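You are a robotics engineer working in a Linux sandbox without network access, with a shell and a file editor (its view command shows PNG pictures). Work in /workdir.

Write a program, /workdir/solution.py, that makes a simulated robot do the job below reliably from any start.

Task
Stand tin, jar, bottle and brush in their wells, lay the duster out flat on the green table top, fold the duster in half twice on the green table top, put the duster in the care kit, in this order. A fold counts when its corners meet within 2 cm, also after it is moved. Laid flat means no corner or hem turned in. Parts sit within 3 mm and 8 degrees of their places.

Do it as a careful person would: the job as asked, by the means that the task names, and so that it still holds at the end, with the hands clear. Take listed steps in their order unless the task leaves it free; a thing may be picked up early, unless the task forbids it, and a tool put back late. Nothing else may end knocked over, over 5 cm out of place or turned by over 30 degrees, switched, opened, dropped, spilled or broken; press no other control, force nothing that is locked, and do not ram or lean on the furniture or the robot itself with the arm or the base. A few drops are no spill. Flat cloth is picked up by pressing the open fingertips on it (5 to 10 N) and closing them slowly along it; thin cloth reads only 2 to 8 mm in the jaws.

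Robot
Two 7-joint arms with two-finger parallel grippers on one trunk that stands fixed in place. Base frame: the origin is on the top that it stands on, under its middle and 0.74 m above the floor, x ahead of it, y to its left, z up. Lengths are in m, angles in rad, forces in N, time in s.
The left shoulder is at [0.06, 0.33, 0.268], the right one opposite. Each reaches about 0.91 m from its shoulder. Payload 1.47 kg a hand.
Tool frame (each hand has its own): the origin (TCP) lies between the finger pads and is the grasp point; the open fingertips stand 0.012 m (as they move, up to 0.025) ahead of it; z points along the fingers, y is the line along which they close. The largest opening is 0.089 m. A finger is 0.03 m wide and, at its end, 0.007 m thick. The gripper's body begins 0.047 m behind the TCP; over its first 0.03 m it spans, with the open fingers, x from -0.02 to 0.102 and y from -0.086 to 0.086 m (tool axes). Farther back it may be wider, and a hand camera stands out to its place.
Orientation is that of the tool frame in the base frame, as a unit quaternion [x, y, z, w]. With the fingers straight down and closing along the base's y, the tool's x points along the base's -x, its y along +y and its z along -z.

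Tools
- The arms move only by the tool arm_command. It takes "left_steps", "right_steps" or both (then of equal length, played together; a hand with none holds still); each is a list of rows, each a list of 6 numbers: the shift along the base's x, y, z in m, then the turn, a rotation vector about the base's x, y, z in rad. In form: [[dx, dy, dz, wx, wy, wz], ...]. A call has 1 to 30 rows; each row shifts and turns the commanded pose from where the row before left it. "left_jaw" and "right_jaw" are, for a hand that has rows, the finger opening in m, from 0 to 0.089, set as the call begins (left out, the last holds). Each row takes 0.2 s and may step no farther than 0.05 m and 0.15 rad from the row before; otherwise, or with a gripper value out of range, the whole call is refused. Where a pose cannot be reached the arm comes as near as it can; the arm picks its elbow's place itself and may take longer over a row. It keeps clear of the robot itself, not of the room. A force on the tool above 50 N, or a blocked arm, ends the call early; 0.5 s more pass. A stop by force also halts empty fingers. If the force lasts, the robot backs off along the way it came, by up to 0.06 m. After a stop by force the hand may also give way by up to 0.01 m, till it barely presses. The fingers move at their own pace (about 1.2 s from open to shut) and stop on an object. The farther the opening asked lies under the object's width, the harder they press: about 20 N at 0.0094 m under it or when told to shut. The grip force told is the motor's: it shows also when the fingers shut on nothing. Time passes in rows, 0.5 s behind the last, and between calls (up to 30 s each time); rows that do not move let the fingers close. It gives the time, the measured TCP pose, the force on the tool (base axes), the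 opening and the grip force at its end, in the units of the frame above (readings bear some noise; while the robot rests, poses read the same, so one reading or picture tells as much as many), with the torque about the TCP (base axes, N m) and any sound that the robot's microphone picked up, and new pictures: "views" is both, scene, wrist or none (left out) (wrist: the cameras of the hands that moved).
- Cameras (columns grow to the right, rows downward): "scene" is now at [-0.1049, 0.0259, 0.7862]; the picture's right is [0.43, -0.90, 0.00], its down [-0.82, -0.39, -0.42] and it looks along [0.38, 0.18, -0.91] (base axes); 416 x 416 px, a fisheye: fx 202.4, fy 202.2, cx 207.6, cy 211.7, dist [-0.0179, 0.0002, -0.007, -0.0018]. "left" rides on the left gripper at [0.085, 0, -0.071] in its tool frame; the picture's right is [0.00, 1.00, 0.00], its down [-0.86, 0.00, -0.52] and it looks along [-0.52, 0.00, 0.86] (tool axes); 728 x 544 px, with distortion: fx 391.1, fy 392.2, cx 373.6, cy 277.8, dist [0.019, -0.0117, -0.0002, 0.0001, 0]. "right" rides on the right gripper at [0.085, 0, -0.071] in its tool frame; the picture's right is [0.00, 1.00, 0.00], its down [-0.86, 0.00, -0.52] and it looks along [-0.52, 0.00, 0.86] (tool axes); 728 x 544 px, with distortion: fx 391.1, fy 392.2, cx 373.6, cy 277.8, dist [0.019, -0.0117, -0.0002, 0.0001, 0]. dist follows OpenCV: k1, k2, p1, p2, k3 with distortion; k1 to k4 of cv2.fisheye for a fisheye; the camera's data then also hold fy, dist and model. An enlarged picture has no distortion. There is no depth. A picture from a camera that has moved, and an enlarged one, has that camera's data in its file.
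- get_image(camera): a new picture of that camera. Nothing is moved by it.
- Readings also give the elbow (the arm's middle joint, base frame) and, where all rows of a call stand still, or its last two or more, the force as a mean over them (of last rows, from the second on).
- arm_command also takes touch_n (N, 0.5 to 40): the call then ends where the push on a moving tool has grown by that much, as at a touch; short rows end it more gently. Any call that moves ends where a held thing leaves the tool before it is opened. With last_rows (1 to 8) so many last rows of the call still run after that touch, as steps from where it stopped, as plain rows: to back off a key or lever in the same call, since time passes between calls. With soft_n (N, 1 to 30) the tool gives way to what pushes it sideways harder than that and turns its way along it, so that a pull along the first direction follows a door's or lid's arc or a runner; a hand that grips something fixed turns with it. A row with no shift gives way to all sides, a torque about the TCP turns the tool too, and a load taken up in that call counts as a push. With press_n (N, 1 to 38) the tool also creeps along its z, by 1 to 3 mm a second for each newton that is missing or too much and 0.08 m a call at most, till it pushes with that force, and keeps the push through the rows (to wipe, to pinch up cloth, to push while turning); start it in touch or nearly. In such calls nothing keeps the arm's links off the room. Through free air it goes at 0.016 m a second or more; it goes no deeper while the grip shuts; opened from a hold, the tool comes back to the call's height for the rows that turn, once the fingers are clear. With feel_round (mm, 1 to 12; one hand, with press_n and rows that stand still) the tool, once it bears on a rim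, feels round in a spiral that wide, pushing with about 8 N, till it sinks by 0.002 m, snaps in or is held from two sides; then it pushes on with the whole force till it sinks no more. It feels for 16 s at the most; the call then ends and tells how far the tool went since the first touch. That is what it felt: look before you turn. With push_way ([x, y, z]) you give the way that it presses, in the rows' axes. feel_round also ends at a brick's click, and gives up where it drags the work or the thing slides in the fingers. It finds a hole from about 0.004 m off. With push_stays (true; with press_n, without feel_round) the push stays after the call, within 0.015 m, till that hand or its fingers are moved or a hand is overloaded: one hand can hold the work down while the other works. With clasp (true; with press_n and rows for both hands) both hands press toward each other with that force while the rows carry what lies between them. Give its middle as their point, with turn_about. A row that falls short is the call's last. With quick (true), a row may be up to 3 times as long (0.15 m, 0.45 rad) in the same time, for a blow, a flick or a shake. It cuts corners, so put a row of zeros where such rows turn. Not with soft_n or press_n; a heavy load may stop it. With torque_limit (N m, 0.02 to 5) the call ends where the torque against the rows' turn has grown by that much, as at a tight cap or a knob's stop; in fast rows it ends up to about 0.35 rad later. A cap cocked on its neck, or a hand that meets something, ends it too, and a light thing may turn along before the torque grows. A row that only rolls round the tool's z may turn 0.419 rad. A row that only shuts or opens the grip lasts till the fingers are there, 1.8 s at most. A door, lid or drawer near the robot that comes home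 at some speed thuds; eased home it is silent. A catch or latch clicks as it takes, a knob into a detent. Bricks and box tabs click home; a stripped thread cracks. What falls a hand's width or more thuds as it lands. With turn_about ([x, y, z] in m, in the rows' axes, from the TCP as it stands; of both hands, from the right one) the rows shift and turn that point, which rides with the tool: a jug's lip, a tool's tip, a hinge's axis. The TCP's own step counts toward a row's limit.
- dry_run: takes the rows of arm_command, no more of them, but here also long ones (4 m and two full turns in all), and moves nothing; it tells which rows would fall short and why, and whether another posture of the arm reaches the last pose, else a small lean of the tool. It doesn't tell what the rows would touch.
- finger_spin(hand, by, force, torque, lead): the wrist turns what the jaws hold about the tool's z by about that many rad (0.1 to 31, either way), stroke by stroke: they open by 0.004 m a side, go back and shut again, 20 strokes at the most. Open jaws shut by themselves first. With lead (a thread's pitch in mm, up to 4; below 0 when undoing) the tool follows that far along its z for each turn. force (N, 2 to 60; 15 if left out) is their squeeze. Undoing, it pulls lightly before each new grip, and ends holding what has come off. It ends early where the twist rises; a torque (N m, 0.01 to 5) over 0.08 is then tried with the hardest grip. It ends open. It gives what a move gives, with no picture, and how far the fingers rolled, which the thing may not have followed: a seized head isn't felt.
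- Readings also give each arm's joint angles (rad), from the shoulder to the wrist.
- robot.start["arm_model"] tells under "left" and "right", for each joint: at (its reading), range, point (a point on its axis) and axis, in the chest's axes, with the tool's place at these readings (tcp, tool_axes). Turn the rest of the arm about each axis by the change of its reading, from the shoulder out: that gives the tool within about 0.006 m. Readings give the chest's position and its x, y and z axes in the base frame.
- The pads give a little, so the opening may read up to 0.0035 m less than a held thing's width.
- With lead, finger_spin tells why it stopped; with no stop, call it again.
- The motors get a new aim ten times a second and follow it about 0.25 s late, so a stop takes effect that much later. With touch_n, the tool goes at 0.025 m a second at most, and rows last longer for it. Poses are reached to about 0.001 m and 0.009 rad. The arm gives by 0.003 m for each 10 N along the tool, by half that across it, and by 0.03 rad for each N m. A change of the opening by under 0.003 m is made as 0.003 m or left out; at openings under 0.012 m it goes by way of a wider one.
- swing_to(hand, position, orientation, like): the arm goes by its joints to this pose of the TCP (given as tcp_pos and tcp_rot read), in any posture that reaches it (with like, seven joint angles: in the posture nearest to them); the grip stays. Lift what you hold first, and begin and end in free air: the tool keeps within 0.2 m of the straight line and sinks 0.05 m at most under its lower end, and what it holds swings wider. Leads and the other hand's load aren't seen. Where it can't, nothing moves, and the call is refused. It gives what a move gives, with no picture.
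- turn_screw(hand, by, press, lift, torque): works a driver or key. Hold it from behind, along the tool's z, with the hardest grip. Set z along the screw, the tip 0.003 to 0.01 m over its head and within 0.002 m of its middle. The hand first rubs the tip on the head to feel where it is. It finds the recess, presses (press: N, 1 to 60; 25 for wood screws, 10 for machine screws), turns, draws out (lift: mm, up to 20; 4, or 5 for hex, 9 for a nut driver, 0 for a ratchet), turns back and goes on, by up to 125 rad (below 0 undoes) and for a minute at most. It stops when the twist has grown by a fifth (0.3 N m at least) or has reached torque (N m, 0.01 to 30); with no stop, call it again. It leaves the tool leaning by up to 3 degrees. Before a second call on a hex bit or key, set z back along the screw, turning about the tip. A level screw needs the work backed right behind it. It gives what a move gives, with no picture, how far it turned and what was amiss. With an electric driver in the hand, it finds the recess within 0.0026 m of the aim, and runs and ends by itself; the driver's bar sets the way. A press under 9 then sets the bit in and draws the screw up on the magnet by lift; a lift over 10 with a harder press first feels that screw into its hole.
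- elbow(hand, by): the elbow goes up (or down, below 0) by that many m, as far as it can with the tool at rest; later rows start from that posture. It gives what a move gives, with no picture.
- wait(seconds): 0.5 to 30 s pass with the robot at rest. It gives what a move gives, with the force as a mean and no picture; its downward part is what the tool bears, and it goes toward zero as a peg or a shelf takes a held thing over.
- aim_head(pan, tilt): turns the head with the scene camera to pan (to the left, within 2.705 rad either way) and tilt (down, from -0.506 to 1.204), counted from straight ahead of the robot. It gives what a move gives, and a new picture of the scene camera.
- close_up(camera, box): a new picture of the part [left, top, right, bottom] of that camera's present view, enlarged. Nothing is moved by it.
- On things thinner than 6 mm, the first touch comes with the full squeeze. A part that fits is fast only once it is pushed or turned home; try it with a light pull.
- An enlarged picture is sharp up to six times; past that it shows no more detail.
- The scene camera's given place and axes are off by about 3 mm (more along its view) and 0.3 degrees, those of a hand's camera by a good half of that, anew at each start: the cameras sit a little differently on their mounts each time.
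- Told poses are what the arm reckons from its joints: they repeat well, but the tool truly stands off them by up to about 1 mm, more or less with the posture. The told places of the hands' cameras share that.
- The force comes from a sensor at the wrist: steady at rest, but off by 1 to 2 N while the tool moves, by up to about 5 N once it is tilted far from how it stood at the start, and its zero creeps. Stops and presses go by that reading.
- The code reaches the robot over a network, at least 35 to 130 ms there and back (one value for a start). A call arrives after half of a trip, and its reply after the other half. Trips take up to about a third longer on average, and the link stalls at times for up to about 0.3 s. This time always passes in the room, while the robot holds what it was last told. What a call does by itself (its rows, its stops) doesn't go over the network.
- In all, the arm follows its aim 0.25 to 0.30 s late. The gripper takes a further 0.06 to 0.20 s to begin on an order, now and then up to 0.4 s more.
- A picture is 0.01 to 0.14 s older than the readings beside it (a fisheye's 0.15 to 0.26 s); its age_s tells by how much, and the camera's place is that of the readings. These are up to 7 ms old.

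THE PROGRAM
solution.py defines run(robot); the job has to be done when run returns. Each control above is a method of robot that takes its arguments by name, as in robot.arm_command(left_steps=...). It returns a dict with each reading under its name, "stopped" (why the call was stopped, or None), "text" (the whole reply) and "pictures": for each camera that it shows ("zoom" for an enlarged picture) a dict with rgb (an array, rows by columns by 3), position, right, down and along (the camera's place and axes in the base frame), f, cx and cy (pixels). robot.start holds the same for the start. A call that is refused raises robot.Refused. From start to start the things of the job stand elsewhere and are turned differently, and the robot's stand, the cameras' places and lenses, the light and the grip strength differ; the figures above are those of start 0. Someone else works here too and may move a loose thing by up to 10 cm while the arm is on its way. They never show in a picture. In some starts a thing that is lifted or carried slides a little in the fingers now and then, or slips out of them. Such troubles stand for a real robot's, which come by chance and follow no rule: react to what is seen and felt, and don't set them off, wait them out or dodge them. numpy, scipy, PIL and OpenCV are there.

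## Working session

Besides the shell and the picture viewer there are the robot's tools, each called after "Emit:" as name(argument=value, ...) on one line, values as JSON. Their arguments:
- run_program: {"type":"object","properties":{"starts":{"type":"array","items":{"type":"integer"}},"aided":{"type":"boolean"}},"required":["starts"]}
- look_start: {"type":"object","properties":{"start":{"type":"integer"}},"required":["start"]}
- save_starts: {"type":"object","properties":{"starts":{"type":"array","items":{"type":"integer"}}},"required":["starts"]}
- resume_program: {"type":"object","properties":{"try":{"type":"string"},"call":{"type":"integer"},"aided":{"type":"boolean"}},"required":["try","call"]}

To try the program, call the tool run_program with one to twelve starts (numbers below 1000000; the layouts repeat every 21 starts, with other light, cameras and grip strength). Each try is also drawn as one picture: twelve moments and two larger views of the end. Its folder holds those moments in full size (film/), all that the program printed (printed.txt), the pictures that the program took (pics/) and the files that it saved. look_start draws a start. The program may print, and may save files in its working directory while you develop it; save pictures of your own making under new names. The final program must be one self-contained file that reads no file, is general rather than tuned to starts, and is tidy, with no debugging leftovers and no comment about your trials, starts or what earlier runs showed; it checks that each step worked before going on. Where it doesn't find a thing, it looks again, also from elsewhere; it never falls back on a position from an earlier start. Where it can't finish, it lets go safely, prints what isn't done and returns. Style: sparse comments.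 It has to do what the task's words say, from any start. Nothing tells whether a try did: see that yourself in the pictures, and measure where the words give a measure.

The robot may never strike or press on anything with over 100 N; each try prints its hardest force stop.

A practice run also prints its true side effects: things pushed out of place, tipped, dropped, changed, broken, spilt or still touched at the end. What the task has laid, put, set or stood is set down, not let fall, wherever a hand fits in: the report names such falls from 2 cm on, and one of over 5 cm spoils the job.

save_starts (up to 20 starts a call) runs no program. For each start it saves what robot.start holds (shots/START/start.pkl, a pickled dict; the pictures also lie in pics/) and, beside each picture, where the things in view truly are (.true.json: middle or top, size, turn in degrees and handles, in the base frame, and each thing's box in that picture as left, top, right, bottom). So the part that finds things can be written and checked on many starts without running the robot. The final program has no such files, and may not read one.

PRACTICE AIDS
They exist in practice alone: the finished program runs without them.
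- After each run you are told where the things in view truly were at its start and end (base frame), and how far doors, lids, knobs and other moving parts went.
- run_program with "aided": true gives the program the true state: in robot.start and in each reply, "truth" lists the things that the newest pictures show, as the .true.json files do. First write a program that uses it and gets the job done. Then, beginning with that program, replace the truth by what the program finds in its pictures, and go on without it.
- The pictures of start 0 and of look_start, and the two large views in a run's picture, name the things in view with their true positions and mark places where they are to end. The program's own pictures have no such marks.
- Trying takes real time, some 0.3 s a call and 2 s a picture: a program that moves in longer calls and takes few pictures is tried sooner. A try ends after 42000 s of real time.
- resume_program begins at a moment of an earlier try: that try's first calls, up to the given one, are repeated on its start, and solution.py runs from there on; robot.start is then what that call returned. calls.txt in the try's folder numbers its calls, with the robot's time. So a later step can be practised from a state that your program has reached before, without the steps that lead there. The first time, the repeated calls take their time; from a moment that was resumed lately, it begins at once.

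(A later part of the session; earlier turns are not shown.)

```bash
cd /workdir && cat src/40_view.py src/45_models.py src/50_lookout.py
```

```text
# ---------------------------------------------------------------- pictures

TABLE_GREEN = np.float32([112, 140, 117])
# Bands of log(red / green), log(blue / green) and brightness, once the table has been given its true colour.
COLOURS = {
    "table": ((-0.40, -0.11), (-0.36, -0.03), (45, 230)),
    "cream": ((0.00, 0.18), (-0.42, -0.11), (50, 330)),
    "well": ((0.00, 0.40), (-0.70, -0.10), (15, 200)),
    "leather": ((0.18, 1.00), (-0.50, 0.00), (10, 150)),
    "label": ((-0.07, 0.09), (-0.17, 0.02), (150, 330)),
    "white": ((-0.11, 0.09), (-0.20, 0.08), (90, 330)),
    "black": ((-0.15, 0.15), (-0.20, 0.20), (-20, 145)),
    "yellow": ((-0.04, 0.24), (-1.60, -0.36), (105, 330)),
    "amber": ((0.35, 1.50), (-2.00, -0.40), (15, 125)),
    "band": ((-1.60, -0.30), (-0.70, -0.10), (15, 150)),
    "wood": ((0.095, 0.30), (-0.50, -0.18), (100, 330)),
    "tan": ((-0.04, 0.30), (-0.50, -0.07), (70, 330)),
    "orange": ((0.24, 1.20), (-2.50, -0.52), (30, 330)),
    "warm": ((0.08, 1.20), (-2.50, 0.00), (30, 330)),
}


def within(value, band, soft):
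    return np.clip(np.minimum(value - band[0], band[1] - value) / soft + 0.5, 0, 1)


class View:
    def __init__(self, picture, mount=np.zeros(6)):
        axes = Rotation.from_matrix(np.array([picture[k] for k in ("right", "down", "along")]).T).as_matrix()
        self.eye, self.axes = picture["position"] + axes @ mount[:3], axes @ turned(mount[3:])
        self.focal = np.array([picture["f"], picture.get("fy", picture["f"])])
        self.centre = np.array([picture["cx"], picture["cy"]])
        self.dist, self.fisheye = picture.get("dist", np.zeros(5)), picture.get("model") == "fisheye"
        rgb = picture["rgb"].astype(np.float32) + 1
        green = (rgb[..., 1] > 1.1 * rgb[..., 0]) & (rgb[..., 1] > 1.04 * rgb[..., 2]) & (rgb[..., 1] > 70) \
            & (rgb[..., 1] < 1.5 * rgb[..., 0])
        self.gain = TABLE_GREEN / np.median(rgb[green], 0) if green.mean() > 0.01 else np.ones(3, np.float32)
        self.rgb = rgb * self.gain
        self.grey, self.red = self.rgb.mean(2), 3 * (self.rgb[..., 0] - self.rgb[..., 1])
        r, g, b = cv2.split(cv2.GaussianBlur(self.rgb, (0, 0), 0.7))
        self.tones = np.log(r / g), np.log(b / g), (r + g + b) / 3
        self.maps, self.clear = {"any": np.ones_like(self.grey)}, np.ones_like(self.grey)

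    def behind(self, spheres):
        """The same view, with what these spheres hide left out."""
        view, turns = copy.copy(self), np.linspace(0, 2 * np.pi, 12, endpoint=False)[:, None]
        view.clear = self.clear.copy()
        for sphere in spheres:
            way = sphere[:3] - self.eye
            if norm(way) > 1.2 * sphere[3] and way @ self.axes[:, 2] > 0.3 * norm(way):
                a = unit(np.cross(way, self.axes[:, 0] + 0.01))
                rim = sphere[:3] + 1.1 * sphere[3] * (np.cos(turns) * a + np.sin(turns) * np.cross(unit(way), a))
                cv2.fillConvexPoly(view.clear, self.project(rim).clip(-3000, 3000).round().astype(np.int32), 0.0)
        return view

    def colour(self, name):
        if name not in self.maps:
            if name.startswith("not "):
                self.maps[name] = 1 - self.colour(name[4:])
            else:
                bands = zip(self.tones, COLOURS[name], (0.05, 0.07, 30))
                self.maps[name] = np.prod([within(*band) for band in bands], 0)
        return self.maps[name]

    def project(self, points):
        c, k = (np.asarray(points, float) - self.eye) @ self.axes, self.dist
        if self.fisheye:
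            r = np.hypot(c[..., :1], c[..., 1:2]) + 1e-12
            t = np.minimum(np.arctan2(r, c[..., 2:]), 1.6)
            n = c[..., :2] / r * t * np.polyval([k[3], k[2], k[1], k[0], 1], t * t)
        else:
            n = c[..., :2] / np.maximum(c[..., 2:], 1e-4)
            r2 = np.minimum((n * n).sum(-1, keepdims=True), 2.5)
            tangential = np.array([k[3], k[2]])
            n = n * (np.polyval([k[4], k[1], k[0], 1], r2) + 2 * (n @ tangential)[..., None]) + r2 * tangential
        return n * self.focal + self.centre

    def pixels(self, image, uv, outside=0.0):
        shape = uv.shape[:-1]
        flat = np.clip(uv.reshape(-1, 2), -9, 9999).astype(np.float32)
        padded = np.resize(flat, (len(flat) // 512 + 1, 512, 2))
        values = cv2.remap(image, padded, None, cv2.INTER_LINEAR, borderValue=outside)
        return values.reshape((-1,) + image.shape[2:])[:len(flat)].reshape(shape + image.shape[2:])

    def sample(self, name, points):
        """How far the points have this colour, and how far they are in sight."""
        uv = self.project(points)
        seen = self.pixels(self.clear, uv)
        return self.pixels(self.colour(name), uv) * seen, seen


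class Edge:
    """A line on a thing, with the way to its brighter (or redder) side and the colours on either side."""

    def __init__(self, points, toward, bright, dark, shown=True, red=False):
        keep = np.broadcast_to(shown, len(points))
        self.points, self.along = points[keep], unit(np.gradient(points, axis=0))[keep]
        self.toward = np.broadcast_to(toward, points.shape)[keep]
        self.bright, self.dark, self.red = bright, dark, red

    def seek(self, view, p, R, reach):
        """Model points in sight, their normals in the picture, where the edge lies and whether it was found."""
        world = self.points @ R.T + p
        uv = view.project(world)
        along = unit(view.project(world + 1e-4 * self.along @ R.T) - uv)
        normal = perp(along)
        normal *= np.sign(((view.project(world + 1e-4 * self.toward @ R.T) - uv) * normal).sum(1))[:, None]
        offsets = np.arange(-reach - 4, reach + 4.1, 0.5)
        across = uv[:, None] + offsets[:, None] * normal[:, None]
        clear = view.pixels(view.clear, across)[:, np.abs(offsets) <= 4].min(1) > 0.99
        profile = sum(view.pixels(view.red if self.red else view.grey, across + k * along[:, None]) for k in (-1.5, 0, 1.5)) / 3
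        stroke = self.dark == "stroke"
        slope = ndimage.gaussian_filter1d(profile, 2.0, axis=1, order=1 + stroke, mode="nearest") * (1 + 3 * stroke)
        probe = int(np.clip(0.004 * view.focal[0] / norm(world[0] - view.eye), 4, 6))
        score = np.sqrt(np.maximum(slope, 0)) * np.roll(view.pixels(view.colour(self.bright), across), -probe, 1)
        score *= np.roll(view.pixels(view.colour(self.bright if stroke else self.dark), across), probe, 1)
        score *= (slope >= np.roll(slope, 1, 1)) & (slope >= np.roll(slope, -1, 1)) & (np.abs(offsets) <= reach)
        best = (score * (1 - 0.4 * np.abs(offsets) / reach)).argmax(1).clip(1, len(offsets) - 2)
        rows = np.arange(len(uv))
        a, b, c = (slope[rows, best + k] for k in (-1, 0, 1))
        offset = offsets[best] + 0.25 * np.clip((a - c) / (a - 2 * b + c - 1e-9), -1, 1)
        found = (score[rows, best] > 0.6) & (b > 0.8)
        return [v[clear] for v in (self.points, normal, uv + offset[:, None] * normal, found)]


def fit_edges(view, model, p, R, spread, reaches=(14, 6, 3), axes=np.eye(3)):
    """Refine a pose by a model's edges. Gives the pose, the share of edge points in sight that agree, their count."""
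    def pose(x):
        return p + axes @ x[:3], turned(axes @ x[3:]) @ R

    def misses(x):
        q, S = pose(x)
        return ((view.project(points[found] @ S.T + q) - targets[found]) * normals[found]).sum(1)

    x, spread = np.zeros(6), np.asarray(spread, float)
    for reach in reaches:
        q, S = pose(x)
        parts = [edge.seek(view, q, S, reach) for edge in model((view.eye - q) @ S) if len(edge.points)]
        points, normals, targets, found = (np.concatenate(part) for part in zip(*parts))
        if found.sum() < 8:
            return p, R, 0.0, 0
        for _ in range(6):
            miss = misses(x)
            J = np.array([(misses(x + 1e-6 * e) - miss) / 1e-6 for e in np.eye(6)]).T
            weight = 1 / (miss ** 2 + (reach / 5) ** 2)
            x = x - np.linalg.solve(J.T * weight @ J + np.diag(spread ** -2), J.T * weight @ miss + x / spread ** 2)
    agree = int((np.abs(misses(x)) < 1.5).sum())
    return *pose(x), agree / len(found), agree


def plan_grid(centre, half, cell):
    steps = [np.arange(-round(h / cell), round(h / cell) + 1) * cell for h in np.broadcast_to(half, 2)]
    return np.stack(np.meshgrid(*steps, indexing="ij"), -1) + centre


def match(view, patches, size, yaws, grid, base=0.0, count=3):
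    """The best places (score, x, y, yaw) for a pattern of patches, each given as (height, colour, outline test)."""
    cell = grid[1, 0, 0] - grid[0, 0, 0]
    offsets, score = plan_grid(0.0, size, cell), np.ones((len(yaws),) + grid.shape[:2], np.float32)
    for z, colour, covers in patches:
        hits, seen = view.sample(colour, at(grid, base + z))
        for k, yaw in enumerate(yaws):
            kernel = covers(local(offsets, np.array([0, 0, yaw]))).astype(np.float32)
            hit, shown = (cv2.filter2D(m, -1, kernel / kernel.sum(), borderType=cv2.BORDER_CONSTANT) for m in (hits, seen))
            score[k] *= np.maximum(hit, 0) / np.maximum(shown, 0.6)
    best, places = score.max(0), []
    for _ in range(count):
        i = np.unravel_index(best.argmax(), best.shape)
        places.append((float(best[i]), np.r_[grid[i], yaws[score[:, i[0], i[1]].argmax()]]))
        best[np.linalg.norm(grid - grid[i], axis=-1) < 0.025] = 0
    return places


# ---------------------------------------------------------------- the things, each in its own frame

def ring(radius, z, count=60):
    out = at(heading(np.linspace(0, 2 * np.pi, count, endpoint=False)).T, 0.0)
    return radius * out + z * UP, out


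def rounded_box(half, corner, z, spacing=0.002):
    centres = (np.array(half) - corner) * np.array([[1, 1], [-1, 1], [-1, -1], [1, -1]])
    points, normals = [], []
    for k, (centre, following) in enumerate(zip(centres, np.roll(centres, -1, 0))):
        out = heading((k + np.linspace(0, 1, 7)) * np.pi / 2).T
        run = np.linspace(centre, following, int(norm(centre - following) / spacing) + 2)[1:-1]
        points += [centre + corner * out, run + corner * out[-1]]
        normals += [out, np.tile(out[-1], (len(run), 1))]
    return at(np.vstack(points), z), at(np.vstack(normals), 0.0)


def facing(points, normals, eye, least=0.2):
    return (unit(at(eye - points, 0.0)) * normals).sum(1) > least


def annulus(inner, outer):
    return lambda p: np.abs(np.linalg.norm(p, axis=-1) - (inner + outer) / 2) <= (outer - inner) / 2


def box(half, centre=0.0):
    return lambda p: (np.abs(p - centre) <= half).all(-1)


def frame(half, width):
    return lambda p: box(np.add(half, width))(p) & ~box(half)(p)


def tin_edges(eye):
    return [Edge(*ring(0.0205, 0.02835), "label", "stroke")]


def jar_edges(eye):
    disc, out = ring(0.01715, 0.0423)
    edges = [Edge(disc, -out, "yellow", "not yellow")]
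    if norm(eye[:2]) > 0.35 * eye[2]:
        for radius, z, way in ((0.02035, 0.0299, -UP), (0.0205, 0.0018, UP)):
            points = ring(radius, z)[0]
            edges.append(Edge(points, way, "amber", "not amber", facing(points, out, eye, 0.5), red=True))
    return edges


def bottle_edges(eye):
    neck, out = ring(0.00937, 0.0679, 40)
    edges = [Edge(neck, -UP, "white", "black", facing(neck, out, eye))]
    if norm(eye[:2]) < 0.25 * eye[2]:
        shoulder, out = ring(0.017, 0.057)
        return edges + [Edge(shoulder, -out, "white", "not white")]
    for z, way in ((0.016, -UP), (0.0498, UP)):
        points, out = ring(0.01724, z)
        edges.append(Edge(points, way, "white", "band", facing(points, out, eye, 0.4)))
    for side in (-1, 1):
        out = at(heading(angle_of(eye) + side * np.arccos(0.00937 / max(norm(eye[:2]), 0.01))), 0.0)
        edges.append(Edge(0.00937 * out + np.linspace(0.07, 0.08, 6)[:, None] * UP, out, "not black", "black"))
    return edges


def brush_edges(eye):
    top, out = rounded_box((0.03755, 0.017), 0.0084, 0.0358)
    low = at(top, 0.0182)
    return [Edge(top, -out, "tan", "any", ~facing(top, out, eye, -0.05), red=True),
            Edge(low, UP - out, "tan", "not wood", facing(low, out, eye, 0.05))]


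class Item:
    def __init__(self, name, width, length, height, well, tip, edges, patches, bars):
        self.name, self.width, self.length, self.height = name, width, length, height
        self.well, self.tip, self.edges, self.patches = np.array(well), tip, edges, patches
        self.round, self.beads = width == length, beads(*bars)
        self.yaws = np.zeros(1) if self.round else np.arange(0, np.pi, np.pi / 18)

    def spheres(self, p, R):
        return np.c_[self.beads[:, :3] @ R.T + p, self.beads[:, 3]]


def hoop(radius, z, bead):
    return [(p, p, bead, 1) for p in ring(radius - bead, z, 10)[0]]


ITEMS = [
    Item("tin", 0.052, 0.052, 0.028, (-0.0865, -0.062), 0.017, tin_edges,
         [(0.028, "label", annulus(0, 0.022)), (0.028, "not label", annulus(0.029, 0.035))],
         hoop(0.026, 0.009, 0.009) + hoop(0.026, 0.02, 0.009) + [((0, 0, 0.014), (0, 0, 0.014), 0.014, 1)]),
    Item("jar", 0.041, 0.041, 0.042, (-0.0765, 0.064), 0.023, jar_edges,
         [(0.042, "yellow", annulus(0, 0.016)), (0.042, "not yellow", annulus(0.02, 0.026))],
         hoop(0.0205, 0.009, 0.009) + hoop(0.0205, 0.034, 0.009) + [((0, 0, 0.021), (0, 0, 0.021), 0.0205, 1)]),
    Item("bottle", 0.034, 0.034, 0.084, (-0.1225, 0.066), 0.033, bottle_edges,
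         [(0.083, "black", annulus(0, 0.007)), (0.061, "white", annulus(0.011, 0.0155)),
          (0.058, "not white", annulus(0.021, 0.027))],
         [((0, 0, 0.015), (0, 0, 0.051), 0.0175, 4), ((0, 0, 0.068), (0, 0, 0.076), 0.0105, 2)]),
    Item("brush", 0.034, 0.075, 0.036, (-0.0985, 0.001), 0.021, brush_edges,
         [(0.036, "wood", box((0.034, 0.014))), (0.03, "not wood", frame((0.042, 0.022), 0.008))],
         [((-0.029, y, z), (0.029, y, z), 0.0095, 6) for y in (-0.008, 0.008) for z in (0.009, 0.027)]),
]


def in_well(p, spare=0.0):
    return np.any([annulus(0, item.width / 2 + spare)(p - item.well) if item.round else
                   box((item.length / 2 + spare, item.width / 2 + spare), item.well)(p) for item in ITEMS], 0)


KIT_PATCHES = [(TRAY_FLOOR, "cream", box(TRAY_HALF - 0.012, TRAY)),
               (0.028, "leather", frame(KIT_HALF - 0.008, 0.009)),
               (0.028, "leather", box((0.004, 0.09), (-0.048, 0))),
               (INSERT_TOP, "cream", lambda p: box(INSERT_HALF - 0.004, INSERT)(p) & ~in_well(p, 0.002))]


def kit_edges(eye, filled=()):
    rim, out = rounded_box(KIT_HALF, 0.015, KIT_TOP - 0.0001, 0.004)
    foot, straight = at(rim - 0.0005 * out, 0.0), np.abs(out).max(1) > 0.999
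    edges = [Edge(rim, -out, "leather", "table", straight & ~facing(rim, out, eye, -0.03), red=True),
             Edge(foot, UP, "leather", "table", straight & facing(foot, out, eye, 0.03), red=True)]
    for item in (item for item in ITEMS if item.name not in filled):
        if item.round:
            (points, out), shown = ring(item.width / 2 + WELL_PLAY, INSERT_TOP, 48), True
        else:
            points, out = rounded_box(np.array([item.length, item.width]) / 2 + WELL_PLAY, 1e-4, INSERT_TOP, 0.003)
            shown = np.abs(out).max(1) > 0.999
        edges.append(Edge(points + at(item.well, 0.0), out, "cream", "well", shown))
    for centre, half, floor in ((INSERT, INSERT_HALF, INSERT_TOP), (TRAY, TRAY_HALF, TRAY_FLOOR)):
        corners = centre + half * np.array([[-1, -1], [1, -1], [1, 1], [-1, 1]])
        for start, end in zip(corners, np.roll(corners, -1, 0)):
            inward = perp(unit(end - start))
            points = np.linspace(start, end, int(norm(end - start) / 0.004))[2:-2]
            edges.append(Edge(at(points, floor if (eye[:2] - start) @ inward > 0 else KIT_TOP), at(inward, 0.0),
                              "cream", "leather"))
    return edges


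# ---------------------------------------------------------------- finding things

PARKED = {"left": ([0.36, 0.24, 0.33], down(0.0, 0.35)), "right": ([0.33, -0.385, 0.33], down(0.0, 0.35))}
OUTLOOKS = [("right", [0.33, -0.2, 0.42], down(0.0, 0.05)), ("right", [0.33, -0.2, 0.36], down(0.0, 0.6)),
            ("right", [0.27, -0.06, 0.33], down(0.6, 0.1)), ("right", [0.3, -0.36, 0.3], down(-0.2, -0.1)),
            ("left", [0.36, 0.2, 0.38], down(0.0, 0.1)), ("right", [0.45, -0.2, 0.3], down(1.2, 0.3)),
            ("right", [0.4, -0.25, 0.3], down(-1.2, 0.3))]


class Lookout(Rig):
    def __init__(self, robot):
        super().__init__(robot)
        self.poses, self.filled, self.mounts = {}, set(), {}
        self.cloth, self.green = np.zeros((0, 2)), False
        self.chance = np.random.default_rng(0)

    def view(self, reply, camera):
        view = View(reply["pictures"][camera], self.mounts.get(camera, np.zeros(6)))
        return view.behind(np.vstack([self.body(hand) for hand in HANDS] + [TRUNK]))

    def look(self, camera):
        return self.view(self.call("get_image", camera=camera), camera)

    def extend_table(self, view):
        grid = plan_grid([0.3, 0.0], 0.8, 0.005)
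        self.green = self.green | ndimage.binary_opening(view.sample("table", at(grid, 0.0))[0] > 0.7, iterations=3)
        labels = ndimage.label(ndimage.binary_dilation(self.green, iterations=10))[0] * self.green
        points = grid[self.green & (labels == np.bincount(labels[self.green], minlength=1).argmax())]
        if len(points) > 4000:
            self.table = np.percentile(points, [0.3, 99.7], axis=0).T.ravel()

    def find_table(self):
        self.extend_table(self.view(self.state, "scene"))
        for pan in (0.0, 0.7, -0.7):
            if self.table is None:
                self.extend_table(self.view(self.call("aim_head", pan=pan, tilt=1.15), "scene"))
        if self.table is None:
            raise GiveUp("the green table top is not in sight")

    def table_grid(self, cell):
        x0, x1, y0, y1 = self.table
        return plan_grid([(x0 + x1) / 2, (y0 + y1) / 2], [(x1 - x0) / 2 + 0.02, (y1 - y0) / 2 + 0.02], cell)

    def park(self, hand):
        return self.arrived(hand, *PARKED[hand], 0.02) or self.travel(hand, *PARKED[hand])

    def outlook(self, hand, p, R):
        parked = self.park(other(hand))
        if not self.travel(hand, p, R) or not parked:
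            self.park(other(hand))
            self.travel(hand, p, R)
        return self.look(hand)

    def fit_kit(self, view):
        """The kit's pose as this view has it, or None; the known pose follows."""
        view = view.behind([s for spheres in self.things.values() for s in spheres])

        def guesses():
            if self.kit is not None:
                yield self.kit
            for _, place in match(view, KIT_PATCHES, 0.19, np.arange(90) * np.pi / 45, self.table_grid(0.004)):
                yield place

        best = None, None, 0.0, 0
        for guess in guesses():
            fit = fit_edges(view, lambda eye: kit_edges(eye, self.filled), *upright(guess, guess[2]),
                            [0.01, 0.01, 0.005, 0.005, 0.005, 0.1], (16, 16, 8, 4, 3))
            if fit[2] > best[2] and (fit[2] > 0.6 and fit[3] > 45 or fit[2] > 0.5 and fit[3] > 120):
                best = fit
            if best[2] > 0.8:
                break
        p, R = best[:2]
        if p is None:
            return None
        self.kit = np.r_[p[:2], angle_of(R[:, 0])]
        for item in (item for item in ITEMS if item.name in self.filled):
            self.note(item, upright(placed(item.well, self.kit), self.kit[2], WELL_FLOOR))
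        return p, R

    def calibrate(self, hand, spot):
        """Find how the hand's camera sits on its mount, from views of the kit with the wrist turned."""
        corners, sightings = at(INSERT / 2 + 0.1 * heading(np.arange(4) * np.pi / 2).T, INSERT_TOP), []
        for turn in (0.0, 1.4, -1.4):
            if self.travel(hand, at(spot, 0.19), down(self.arms[hand].bearing(spot) + turn)):
                view = self.look(hand)
                kit = self.fit_kit(view)
                if kit:
                    sightings.append((view, (corners @ kit[1].T + kit[0] - view.eye) @ view.axes))

        def misses(x):
            seen = [view.eye + (x[:3] + c @ turned(x[3:6]).T) @ view.axes.T for view, c in sightings]
            return np.r_[(np.array(seen) - placed(corners, x[6:])).ravel() / 0.0004, x[:6] / 0.003]

        if sightings:
            fit = least_squares(misses, np.r_[np.zeros(6), self.kit])
            print('mount', (fit.x[:6] * 1000).round(1), len(sightings), np.abs(fit.fun[:-6]).max())
            if np.abs(fit.fun[:-6]).max() < 4:
                self.mounts[hand], self.kit = fit.x[:6], fit.x[6:]

    def note(self, item, pose):
        self.poses[item.name], self.things[item.name] = pose, item.spheres(*pose)

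    def forget(self, item):
        self.poses.pop(item.name, None)
        self.things.pop(item.name, None)

    def find(self, view, item, grid):
        """Where the item stands upright in this view, on the table or in the kit; None if it is not seen."""
        best, pose = 0.0, None
        known = self.poses.get(item.name)
        places = match(view, item.patches, 0.06, item.yaws, grid, count=4)
        for score, place in places + ([(0.5, np.r_[known[0][:2], angle_of(known[1][:, 0])])] if known else []):
            if score < 0.2 or place[0] < 0.0:
                continue
            base = 0.0
            if self.kit is not None and box(KIT_HALF)(local(place[:2], self.kit)):
                base = WELL_FLOOR if box(INSERT_HALF, INSERT)(local(place[:2], self.kit)) else TRAY_FLOOR
            ray = at(place, item.height) - view.eye
            guess = upright(place[:2] + ray[:2] * base / ray[2], place[2], base)
            p, R, share, count = fit_edges(view, item.edges, *guess, [0.005, 0.005, 0.003, 0.005, 0.005, 0.1], (10, 5, 3))
            if share > 0.6 and count >= 24 and share + 0.3 * score > best:
                best, pose = share + 0.3 * score, upright(p, angle_of(R[:, 0]), base)
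        return pose

    def survey(self, wanted):
        """Look over the table till the kit and the wanted items are found."""
        missing = {item.name for item in wanted} | {"kit"}
        for number, outlook in enumerate(OUTLOOKS):
            view = self.outlook(*outlook)
            self.extend_table(view)
            if "kit" in missing and self.fit_kit(view):
                missing.remove("kit")
            for item in ITEMS:
                if item.name not in self.filled and (number == 0 or item.name in missing):
                    pose = self.find(view, item, self.table_grid(0.002))
                    if pose:
                        self.note(item, pose)
                        missing.discard(item.name)
            if number == 0:
                grid = self.table_grid(0.01)
                self.cloth = grid[ndimage.binary_opening(view.sample("orange", at(grid, 0.015))[0] > 0.5, iterations=2)]
            if not missing:
                break
        return missing
```

```bash
cd /workdir && cat src/60_items.py src/65_outline.py
```

```text
# ---------------------------------------------------------------- standing the items in their wells

def grasp_pose(item, pose, yaw, pitch):
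    R = down(yaw, pitch)
    tip = pose[0] + max(item.tip - 0.004 * abs(pitch), 0.016) * UP
    return tip - tip_length(item.width) * R[:, 2], R


def hover_over(item, grasp):
    return grasp[0] + max(0.075, item.height + 0.005) * UP, grasp[1]


def hidden(rig, item, grasp):
    """Whether another thing stands between the hand's camera and the item."""
    sight_line = beads((grasp[0] + grasp[1] @ LENS, rig.poses[item.name][0] + item.height * UP, 0.012, 8))
    return any(gap(sight_line, spheres) < 0 for name, spheres in rig.things.items() if name != item.name)


def grasps(rig, item, hand, pitch):
    """Ways (yaw, opening) to take the item at this pitch, the roomiest first."""
    pose, found = rig.poses[item.name], []
    bearing = rig.arms[hand].bearing(pose[0])
    yaws = bearing + np.arange(-7, 8) * 0.3 if item.round else angle_of(pose[1][:, 0]) + np.array([0, np.pi])
    for yaw, spare in itertools.product(yaws, (0.022, 0.012)):
        grasp = grasp_pose(item, pose, yaw, pitch)
        for q in rig.postures(hand, *grasp, item.width + spare, ignore=item.name):
            if rig.trace(hand, q, line(grasp, hover_over(item, grasp)), item.width + spare, ignore=item.name):
                room = min(rig.room(hand, q, item.width + spare + 0.01, ignore=item.name), 0.004)
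                cost = 0.001 * abs(wrap(yaw - bearing)) + 0.008 * hidden(rig, item, grasp) + rig.chance.uniform(0, 0.001)
                found.append((room + 0.5 * spare - cost, yaw, item.width + spare))
                break
    return [way[1:] for way in sorted(found, reverse=True)]


def follow_item(rig, item, hand, pose):
    p, R, share, _ = fit_edges(rig.look(hand), item.edges, *pose, [0.004, 0.004, 0.004, 0.005, 0.005, 0.05])
    return (p, R) if share > 0.45 else None


def take(rig, item, hand, yaw, pitch, jaw):
    """Close the fingers on the item; gives its pose in the tool's frame."""
    def reachable(q):
        return rig.trace(hand, q, line(hover, grasp), jaw, ignore=item.name) is not None

    grasp = grasp_pose(item, rig.poses[item.name], yaw, pitch)
    hover = hover_over(item, grasp)
    if not rig.travel(hand, *hover, jaw, reachable):
        return None
    before, view = rig.poses[item.name], rig.look(hand)
    pose = rig.find(view, item, plan_grid(before[0][:2], 0.15, 0.002))
    if pose is None:
        raise Retry(f"the {item.name} is not where it was")
    turn = 0.0 if item.round else wrap(2 * (angle_of(pose[1][:, 0]) - yaw)) / 2
    if norm(pose[0] - before[0]) > 0.015 or abs(turn) > 0.2:
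        raise Retry(f"the {item.name} has moved")
    rig.note(item, pose)
    grasp = grasp_pose(item, pose, yaw + turn, pitch)
    over = grasp[0] + (item.height - item.tip + 0.02) * UP
    rig.move(hand, over, grasp[1])
    stopped = rig.move(hand, *grasp, step=0.005, touch_n=5)["stopped"]
    if not stopped and not rig.arrived(hand, *grasp, 0.003):
        rig.move(hand, *hover, step=0.02)
        return None
    seen = follow_item(rig, item, hand, pose) or hidden(rig, item, grasp) and pose
    if stopped or not seen or abs((seen[0] - rig.pose(hand)[0]) @ grasp[1][:, 1]) > 0.007:
        rig.move(hand, *hover, step=0.02)
        raise Retry(f"the {item.name} is not between the fingers")
    rig.set_jaws({hand: item.width - 0.01})
    if not holds(rig, item, hand):
        let_go(rig, item, hand, 0.02)
        raise Retry(f"the {item.name} is not gripped squarely")
    seen = follow_item(rig, item, hand, seen) or seen
    rig.forget(item)
    return compose(inverse(rig.pose(hand)), seen)


def holds(rig, item, hand):
    return -0.004 < rig.opening(hand) - item.width < 0.002 and rig.state[hand + "_finger_force"] > 5


def let_go(rig, item, hand, spare):
    rig.set_jaws({hand: min(0.089, max(item.width, rig.opening(hand)) + spare)})
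    rig.shift(hand, (item.height - item.tip + 0.004) * UP, step=0.008)
    rig.shift(hand, max(0.135 - rig.pose(hand)[0][2], 0.03) * UP)


def carry_path(rig, item, hand, grip, goal, q=None, start=None):
    """A low way for the held item to a tool pose where it stands; the way ends above that pose."""
    start, q = (rig.pose(hand), rig.joints(hand)) if start is None else (start, q)
    foot, goal_foot = compose(start, grip)[0], compose(goal, grip)[0]
    others = np.vstack([s for name, s in rig.things.items() if name != item.name] + [TRUNK])
    others = np.vstack([others, np.c_[at(rig.cloth, 0.03), np.full(len(rig.cloth), 0.02)]])
    ahead = at(goal[0] - start[0], 0.0)
    aside, opening = np.cross(UP, unit(ahead)), item.width + 0.004
    bends = [(0.5, 0.0)] + [(t, s * d) for d in (0.05, 0.1, 0.15) for t in (0.5, 0.85, 0.15, 1.15) for s in (-1, 1)]
    for height, long_way, (t, shift) in itertools.product((0.006, 0.038, 0.048, 0.064, 0.108), (False, True), bends):
        rise, end = start[0] + max(height - foot[2], 0) * UP, goal[0] + (height - goal_foot[2]) * UP
        level = line((rise, start[1]), (end, goal[1]), step=0.02, turn=0.1, long_way=long_way)
        level = line((rise, start[1]), (end, goal[1]), step=(norm(ahead) + 1e-3) / (len(level) + 14 * abs(shift) / 0.15),
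                     turn=0.1, long_way=long_way)
        s = np.arange(1, len(level) + 1) / len(level)
        bend = (shift * aside + (t - 0.5) * ahead * (shift != 0)) * (4 * s * (1 - s))[:, None]
        level = [(p + b, R) for (p, R), b in zip(level, bend)]
        loads = [item.spheres(*compose(pose, grip)) for pose in level]
        if all(gap(load, others) > 0.005 and rig.ground(load + [0, 0, 0, 0.01]).max() < height - 0.003 for load in loads):
            path = line(start, (rise, start[1]), step=0.012) + level
            postures = rig.trace(hand, q, path, opening, ignore=item.name)
            if postures and rig.trace(hand, postures[-1], line(level[-1], goal, step=0.02), opening, ignore=item.name):
                return path
    return None


def well_poses(rig, item, grip, hand):
    """Tool poses that stand the held item in its well, the roomiest first."""
    found, well = [], placed(item.well, rig.kit)
    tool = inverse(grip)
    for quarter in range(0, 4, 1 if item.round else 2):
        yaw = rig.kit[2] + quarter * np.pi / 2
        if item.round:
            yaw -= angle_of(perp(tool[1][:2, 1]))
        goal = compose(upright(well, yaw, WELL_FLOOR), tool)
        for q in rig.postures(hand, *goal, item.width + 0.004, ignore=item.name):
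            fingers = hand_spheres(*goal, item.width + 0.004)
            room = min([gap(fingers, s) for name, s in rig.things.items() if name != item.name] + [0.012])
            across = abs(goal[1][:2, 1] @ heading(rig.kit[2]))
            turn = abs(wrap(angle_of(goal[1][:, 0]) - rig.arms[hand].bearing(well)))
            found.append((room + 0.01 * across * (item.name == "tin") - 0.001 * turn, goal))
            break
    return [goal for _, goal in sorted(found, key=lambda entry: -entry[0])]


def free_poses(rig, item, grip, hand):
    """Tool poses that stand the held item on a free spot where the right hand can take it from above."""
    spots, here = rig.table_grid(0.02).reshape(-1, 2), compose(rig.pose(hand), grip)
    x0, x1, y0, y1 = rig.table
    taken = np.vstack([s[:, :2] for s in rig.things.values()] + [rig.cloth, TRUNK[:4, :2]])
    room = np.minimum(cdist(spots, taken).min(1), (np.abs(local(spots, rig.kit)) - KIT_HALF).max(1) + 0.01)
    reach = np.linalg.norm(spots - rig.arms["right"].shoulder[:2], axis=1)
    usable = (room > 0.045) & (reach > 0.25) & (reach < 0.5) & (spots[:, 0] > 0.13) & (spots[:, 0] < x1 - 0.05) \
        & (spots[:, 1] > y0 + 0.05)
    cost = np.linalg.norm(spots - here[0][:2], axis=1) - 6 * np.minimum(room, 0.08)
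    arm, tool = rig.arms[hand], inverse(grip)
    for spot in spots[usable][np.argsort(cost[usable])][:12]:
        for offset in (0.0, 0.6, -0.6, 1.2, -1.2, 1.8, -1.8):
            goal = compose(upright(spot, arm.bearing(spot) + offset - angle_of(-perp(-tool[1][:2, 1]))), tool)
            if next(rig.postures(hand, *goal, item.width + 0.016), None) is not None:
                yield goal


def carry(rig, item, hand, grip, goals):
    for goal in goals:
        path = carry_path(rig, item, hand, grip, goal)
        if path:
            rig.glide({hand: path})
            if not holds(rig, item, hand):
                rig.move(hand, at(rig.pose(hand)[0], 0.15), step=0.02)
                raise Retry(f"the {item.name} slipped from the fingers")
            return rig.arrived(hand, *path[-1])
    return False


def set_down(rig, item, hand):
    p = rig.pose(hand)[0]
    rig.move(hand, at(p, tip_length(item.width) + 0.004), step=0.003, touch_n=3)
    let_go(rig, item, hand, 0.014)


def sight(rig, item, hand, grip):
    """From one picture, the kit's pose and the held item's pose in the tool's frame, where it may have slid."""
    view, tool = rig.look(hand), rig.pose(hand)
    fit = fit_edges(view, item.edges, *compose(tool, grip), [0.001, 0.0004, 0.001, 0.004, 0.02, 0.002], (5, 3, 2), tool[1])
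    if fit[2] < 0.8:
        for tilt, drop, aside in itertools.product((0.0, 0.15, -0.15), (0.0, 0.007), (0.0, 0.007, -0.007)):
            guess = compose(tool, compose((np.array([aside, 0, drop]), turned([0, tilt, 0])), grip))
            wide = fit_edges(view, item.edges, *guess, [0.005, 0.0005, 0.005, 0.004, 0.1, 0.002], (16, 8, 4, 2), tool[1])
            if wide[2] > fit[2] + 0.1 and wide[3] > fit[3]:
                fit = wide
    if fit[2] > 0.5:
        grip = compose(inverse(tool), fit[:2])
    print('   share', round(fit[2], 2), fit[3], (grip[0] * 1000).round(1), 'err ')
    rig.things[item.name] = item.spheres(*compose(tool, grip))
    kit = rig.fit_kit(view)
    rig.forget(item)
    return kit, grip


def insert(rig, item, hand, grip):
    """Line the held item up with its well by sight and lower it in. False if the kit is not under the hand."""
    for nudge in [np.zeros(2)] * 2 + [0.0008 * heading(a) for a in (1.6, 4.7, 0, 3.1)]:
        for height in (0.033, 0.029, 0.027, 0.027, 0.027):
            kit, grip = sight(rig, item, hand, grip)
            if not holds(rig, item, hand):
                raise Retry(f"the {item.name} slipped from the fingers")
            if kit is None:
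                return False
            foot, R = compose(inverse(kit), compose(rig.pose(hand), grip))
            print(item.name, 'err', ((foot - at(item.well, 0)) * 1000).round(2), 'lean', round(lean(R), 4), round(angle_of(R[:, 0]), 3))
            if norm(foot[:2] - item.well) > 0.012:
                return False
            yaw = angle_of(R[:, 0]) if item.round else np.pi * round(angle_of(R[:, 0]) / np.pi)
            aim = compose(compose(kit, upright(item.well + nudge, yaw, height)), inverse(grip))
            if height < 0.028 and foot[2] < 0.03 and norm(foot[:2] - item.well - nudge) < 0.0005 and lean(R) < 0.015:
                break
            rig.move(hand, *aim, step=0.004)
        top = rig.pose(hand)[0][2]
        rig.move(hand, aim[0] - (height - WELL_FLOOR + 0.004) * UP, aim[1], step=0.002, touch_n=4)
        depth = compose(inverse(kit), compose(rig.pose(hand), grip))[0][2]
        print('depth', round(depth, 4), rig.force(hand))
        if depth < WELL_FLOOR + 0.0025:
            return True
        rig.move(hand, at(rig.pose(hand)[0], top + 0.007), step=0.004)
    return False


def seated(rig, item, view):
    """Whether this view shows the item down in its well, rather than on top of the insert."""
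    def edges(eye):
        return [edge for edge in item.edges(eye) if (edge.points[:, 2] > INSERT_TOP - WELL_FLOOR).all()]

    rig.filled.add(item.name)
    rig.note(item, upright(placed(item.well, rig.kit), rig.kit[2], WELL_FLOOR))
    kit = rig.fit_kit(view)
    play = 0.0007 if kit else 0.002
    low, high = (fit_edges(view, edges, *compose(kit or upright(rig.kit, rig.kit[2]), upright(item.well, 0.0, z)),
                           [play, play, play, 0.01, 0.01, 0.02], (6, 4, 3)) for z in (WELL_FLOOR, INSERT_TOP))
    if low[2] > max(0.5, high[2]) and lean(low[1]) < 0.08:
        return True
    rig.filled.remove(item.name)
    return False


def pick(rig, item):
    for hand, pitches in (("right", (0.0, -0.15, -0.3, -0.45, -0.6, 0.2)), ("left", (0.0, 0.25, -0.25, 0.5))):
        if hand == "left":
            rig.park("right")
        for pitch in pitches:
            for yaw, jaw in grasps(rig, item, hand, pitch)[:3]:
                taken = take(rig, item, hand, yaw, pitch, jaw)
                if taken:
                    print('took', item.name, hand, round(yaw, 2), pitch, round(jaw, 3))
                    return hand, pitch, taken
    raise Retry(f"no way to take the {item.name}")


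def stand_once(rig, item):
    if rig.survey([item]):
        raise Retry(f"the {item.name} or the kit is not in sight")
    if norm(local(rig.poses[item.name][0], rig.kit) - item.well) < 0.006:
        over = placed(item.well + [0.03, 0], rig.kit)
        if seated(rig, item, rig.outlook("right", at(over, 0.17), down(rig.arms["right"].bearing(over)))):
            return True
    if "right" not in rig.mounts:
        rig.calibrate("right", placed(INSERT / 2, rig.kit))
    hand, pitch, grip = pick(rig, item)
    try:
        for _ in range(3 if hand == "right" and abs(pitch) < 0.25 else 0):
            if not carry(rig, item, hand, grip, well_poses(rig, item, grip, hand)):
                break
            if insert(rig, item, hand, grip):
                let_go(rig, item, hand, 0.004)
                return seated(rig, item, rig.look(hand))
    finally:
        if holds(rig, item, hand):
            carry(rig, item, hand, grip, free_poses(rig, item, grip, hand))
            set_down(rig, item, hand)
    return False


def stand(rig, item):
    for _ in range(8):
        try:
            if stand_once(rig, item):
                return
        except Retry as trouble:
            print(trouble)
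    raise GiveUp(f"the {item.name} is not in its well")


# ---------------------------------------------------------------- the duster's outline

SIDE, CELL = 0.289, 0.0015


class Corner:
    """A convex bend of the outline. Its quality tells how much it looks like one of the cloth's own corners."""

    def __init__(self, rim, index):
        def legs(near, far):
            steps = np.arange(int(near / CELL), int(far / CELL))
            return [rim[(index + sign * steps) % len(rim)] for sign in (1, -1)]

        self.index, self.point = index, rim[index]
        near, far = ([unit(leg.mean(0) - self.point) for leg in legs(*span)] for span in ((0.008, 0.02), (0.03, 0.055)))
        self.angle, tip = (np.arccos(np.clip(a @ b, -1, 1)) for a, b in (far, near))
        self.inward = unit(perp(far[0] - far[1]))
        bent = max(abs(cross2(a, b)) for a, b in zip(near, far))
        square = np.interp(np.degrees(self.angle), [25, 60, 80, 98, 125, 160], [0.55, 0.6, 1.0, 1.0, 0.35, 0.1])
        self.quality = square * np.interp(tip - self.angle, [0.15, 0.7], [1.0, 0.7]) * np.interp(bent, [0.15, 0.5], [1.0, 0.8])


class Outline:
    def __init__(self, grid, mask):
        self.grid, self.mask, self.points = grid, mask, grid[mask]
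        self.area, self.centre = mask.sum() * CELL ** 2, grid[mask].mean(0)
        self.depth = ndimage.distance_transform_edt(mask) * CELL
        rim = max(cv2.findContours(mask.astype(np.uint8), cv2.RETR_EXTERNAL, cv2.CHAIN_APPROX_NONE)[0], key=len)[:, 0]
        rim = ndimage.gaussian_filter1d(grid[rim[:, 1], rim[:, 0]], 0.8, axis=0, mode="wrap")
        rim = rim if cross2(rim, np.roll(rim, -1, 0)).sum() > 0 else rim[::-1]
        run = np.r_[0, np.linalg.norm(np.diff(rim, axis=0), axis=1).cumsum()]
        self.rim = rim = np.stack([np.interp(np.arange(0, run[-1], CELL), run, v) for v in rim.T], -1)
        bend = sum(np.arctan2(cross2(a, b), (a * b).sum(1))
                   for a, b in ((rim - np.roll(rim, k, 0), np.roll(rim, -k, 0) - rim) for k in (6, 20))) / 2
        peaks = np.flatnonzero((bend == ndimage.maximum_filter1d(bend, 41, mode="wrap")) & (bend > 0.4))
        self.corners = [Corner(rim, index) for index in peaks]

    def inside(self, points):
        """How deep in the outline the points lie."""
        where = (np.asarray(points) - self.grid[0, 0]) / CELL
        return ndimage.map_coordinates(self.depth, np.moveaxis(np.atleast_2d(where), -1, 0), order=1)

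    def waviness(self, a, b):
        """How far the rim between two corners strays from a straight line."""
        rim, count = np.roll(self.rim, -a.index, 0), (b.index - a.index) % len(self.rim)
        return min(np.abs(cross2(part - a.point, unit(b.point - a.point))).max() for part in (rim[:count + 1], rim[count:]))

    def chord(self, a, b):
        """The ends of the outline's chord on the line through two points."""
        points = a + np.arange(-0.2, 0.5, 0.001)[:, None] * unit(b - a)
        return points[self.inside(points) > CELL / 2][[0, -1]]

    def quad(self):
        """The four points of the rim that reach farthest toward the corners of its box, counterclockwise."""
        yaw = np.radians(cv2.minAreaRect(self.rim.astype(np.float32))[2])
        return np.array([self.rim[(self.rim @ heading(yaw + (k + 0.5) * np.pi / 2)).argmax()] for k in range(4)])


def sides_of(quad):
    return np.linalg.norm(np.roll(quad, -1, 0) - quad, axis=1)


def cloth_in(view, points):
    """How far the points show cloth, with the pale sheen on its folds, and how far they are in sight."""
    (orange, seen), warm = view.sample("orange", points), view.sample("warm", points)[0]
    return np.where(ndimage.binary_dilation(orange > 0.5, iterations=3), warm, orange), seen


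def outline_in(views, grid, height=0.003):
    """The cloth's outline from these views, or None, and the points of it that border on what is not in sight."""
    hits, seen = np.zeros((2,) + grid.shape[:2], np.float32)
    for view in views:
        more, shown = cloth_in(view, at(grid, height))
        hits, seen = np.where((shown > 0.99) & (seen <= 0.99), more, hits), np.maximum(seen, shown)
    labels, count = ndimage.label(ndimage.binary_opening(hits > 0.5, iterations=1))
    if not count:
        return None, []
    mask = ndimage.binary_fill_holes(labels == 1 + np.bincount(labels.ravel())[1:].argmax())
    if mask.sum() * CELL ** 2 < 0.002:
        return None, []
    return Outline(grid, mask), grid[ndimage.binary_dilation(mask, iterations=3) & ~mask & (seen < 0.99)]


def view_from_above(rig, spot, height):
    """A picture with the spot in the gap between the fingers."""
    for hand, yaw in itertools.product(HANDS, (0.0, -0.4, 0.4, -0.8)):
        R = down(yaw, 0.42)
        p = at(spot, height) - R @ LENS
        if rig.park(other(hand)) and rig.travel(hand, p, R, 0.089):
            return rig.look(hand)
    return rig.outlook("left", *PARKED["left"])


def overlook(rig, height=0.46):
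    """The duster's whole outline as it lies now."""
    x0, x1, y0, y1 = rig.table
    grid = plan_grid([(x0 + x1) / 2 + 0.04, (y0 + y1) / 2], [(x1 - x0) / 2 + 0.04, (y1 - y0) / 2], CELL)
    spot = rig.cloth.mean(0) if len(rig.cloth) else np.array([0.35, 0.15])
    views, outline = [], None
    for elsewhere in ([0.35, 0.15], [0.35, -0.15], [0.25, 0.25], [0.45, 0.0]):
        views.append(view_from_above(rig, np.clip(spot, [0.3, -0.25], [0.5, 0.25]), height))
        rig.fit_kit(views[-1])
        outline, cut = outline_in(views, grid)
        if outline and len(cut) < 20:
            break
        spot, height = (np.array(elsewhere), 0.46) if outline is None else ((cut.mean(0) + outline.centre) / 2, height)
    if outline is None or len(cut) > 150:
        raise Retry("the duster is not in sight")
    rig.cloth = outline.points[::40]
    return outline


def check_unmoved(rig, hands, outline):
    """From the waiting hands' cameras, see that the cloth under them still has this outline."""
    for hand in hands:
        grid = plan_grid(tips(rig, hand)[:2], 0.08, CELL)
        hits, seen = cloth_in(rig.look(hand), at(grid, 0.004))
        known, shown = outline.inside(grid) > 0, seen > 0.99
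        if (known & (hits > 0.5) & shown).sum() < 0.7 * ((known | (hits > 0.5)) & shown).sum():
            raise Retry("the duster has moved")
```

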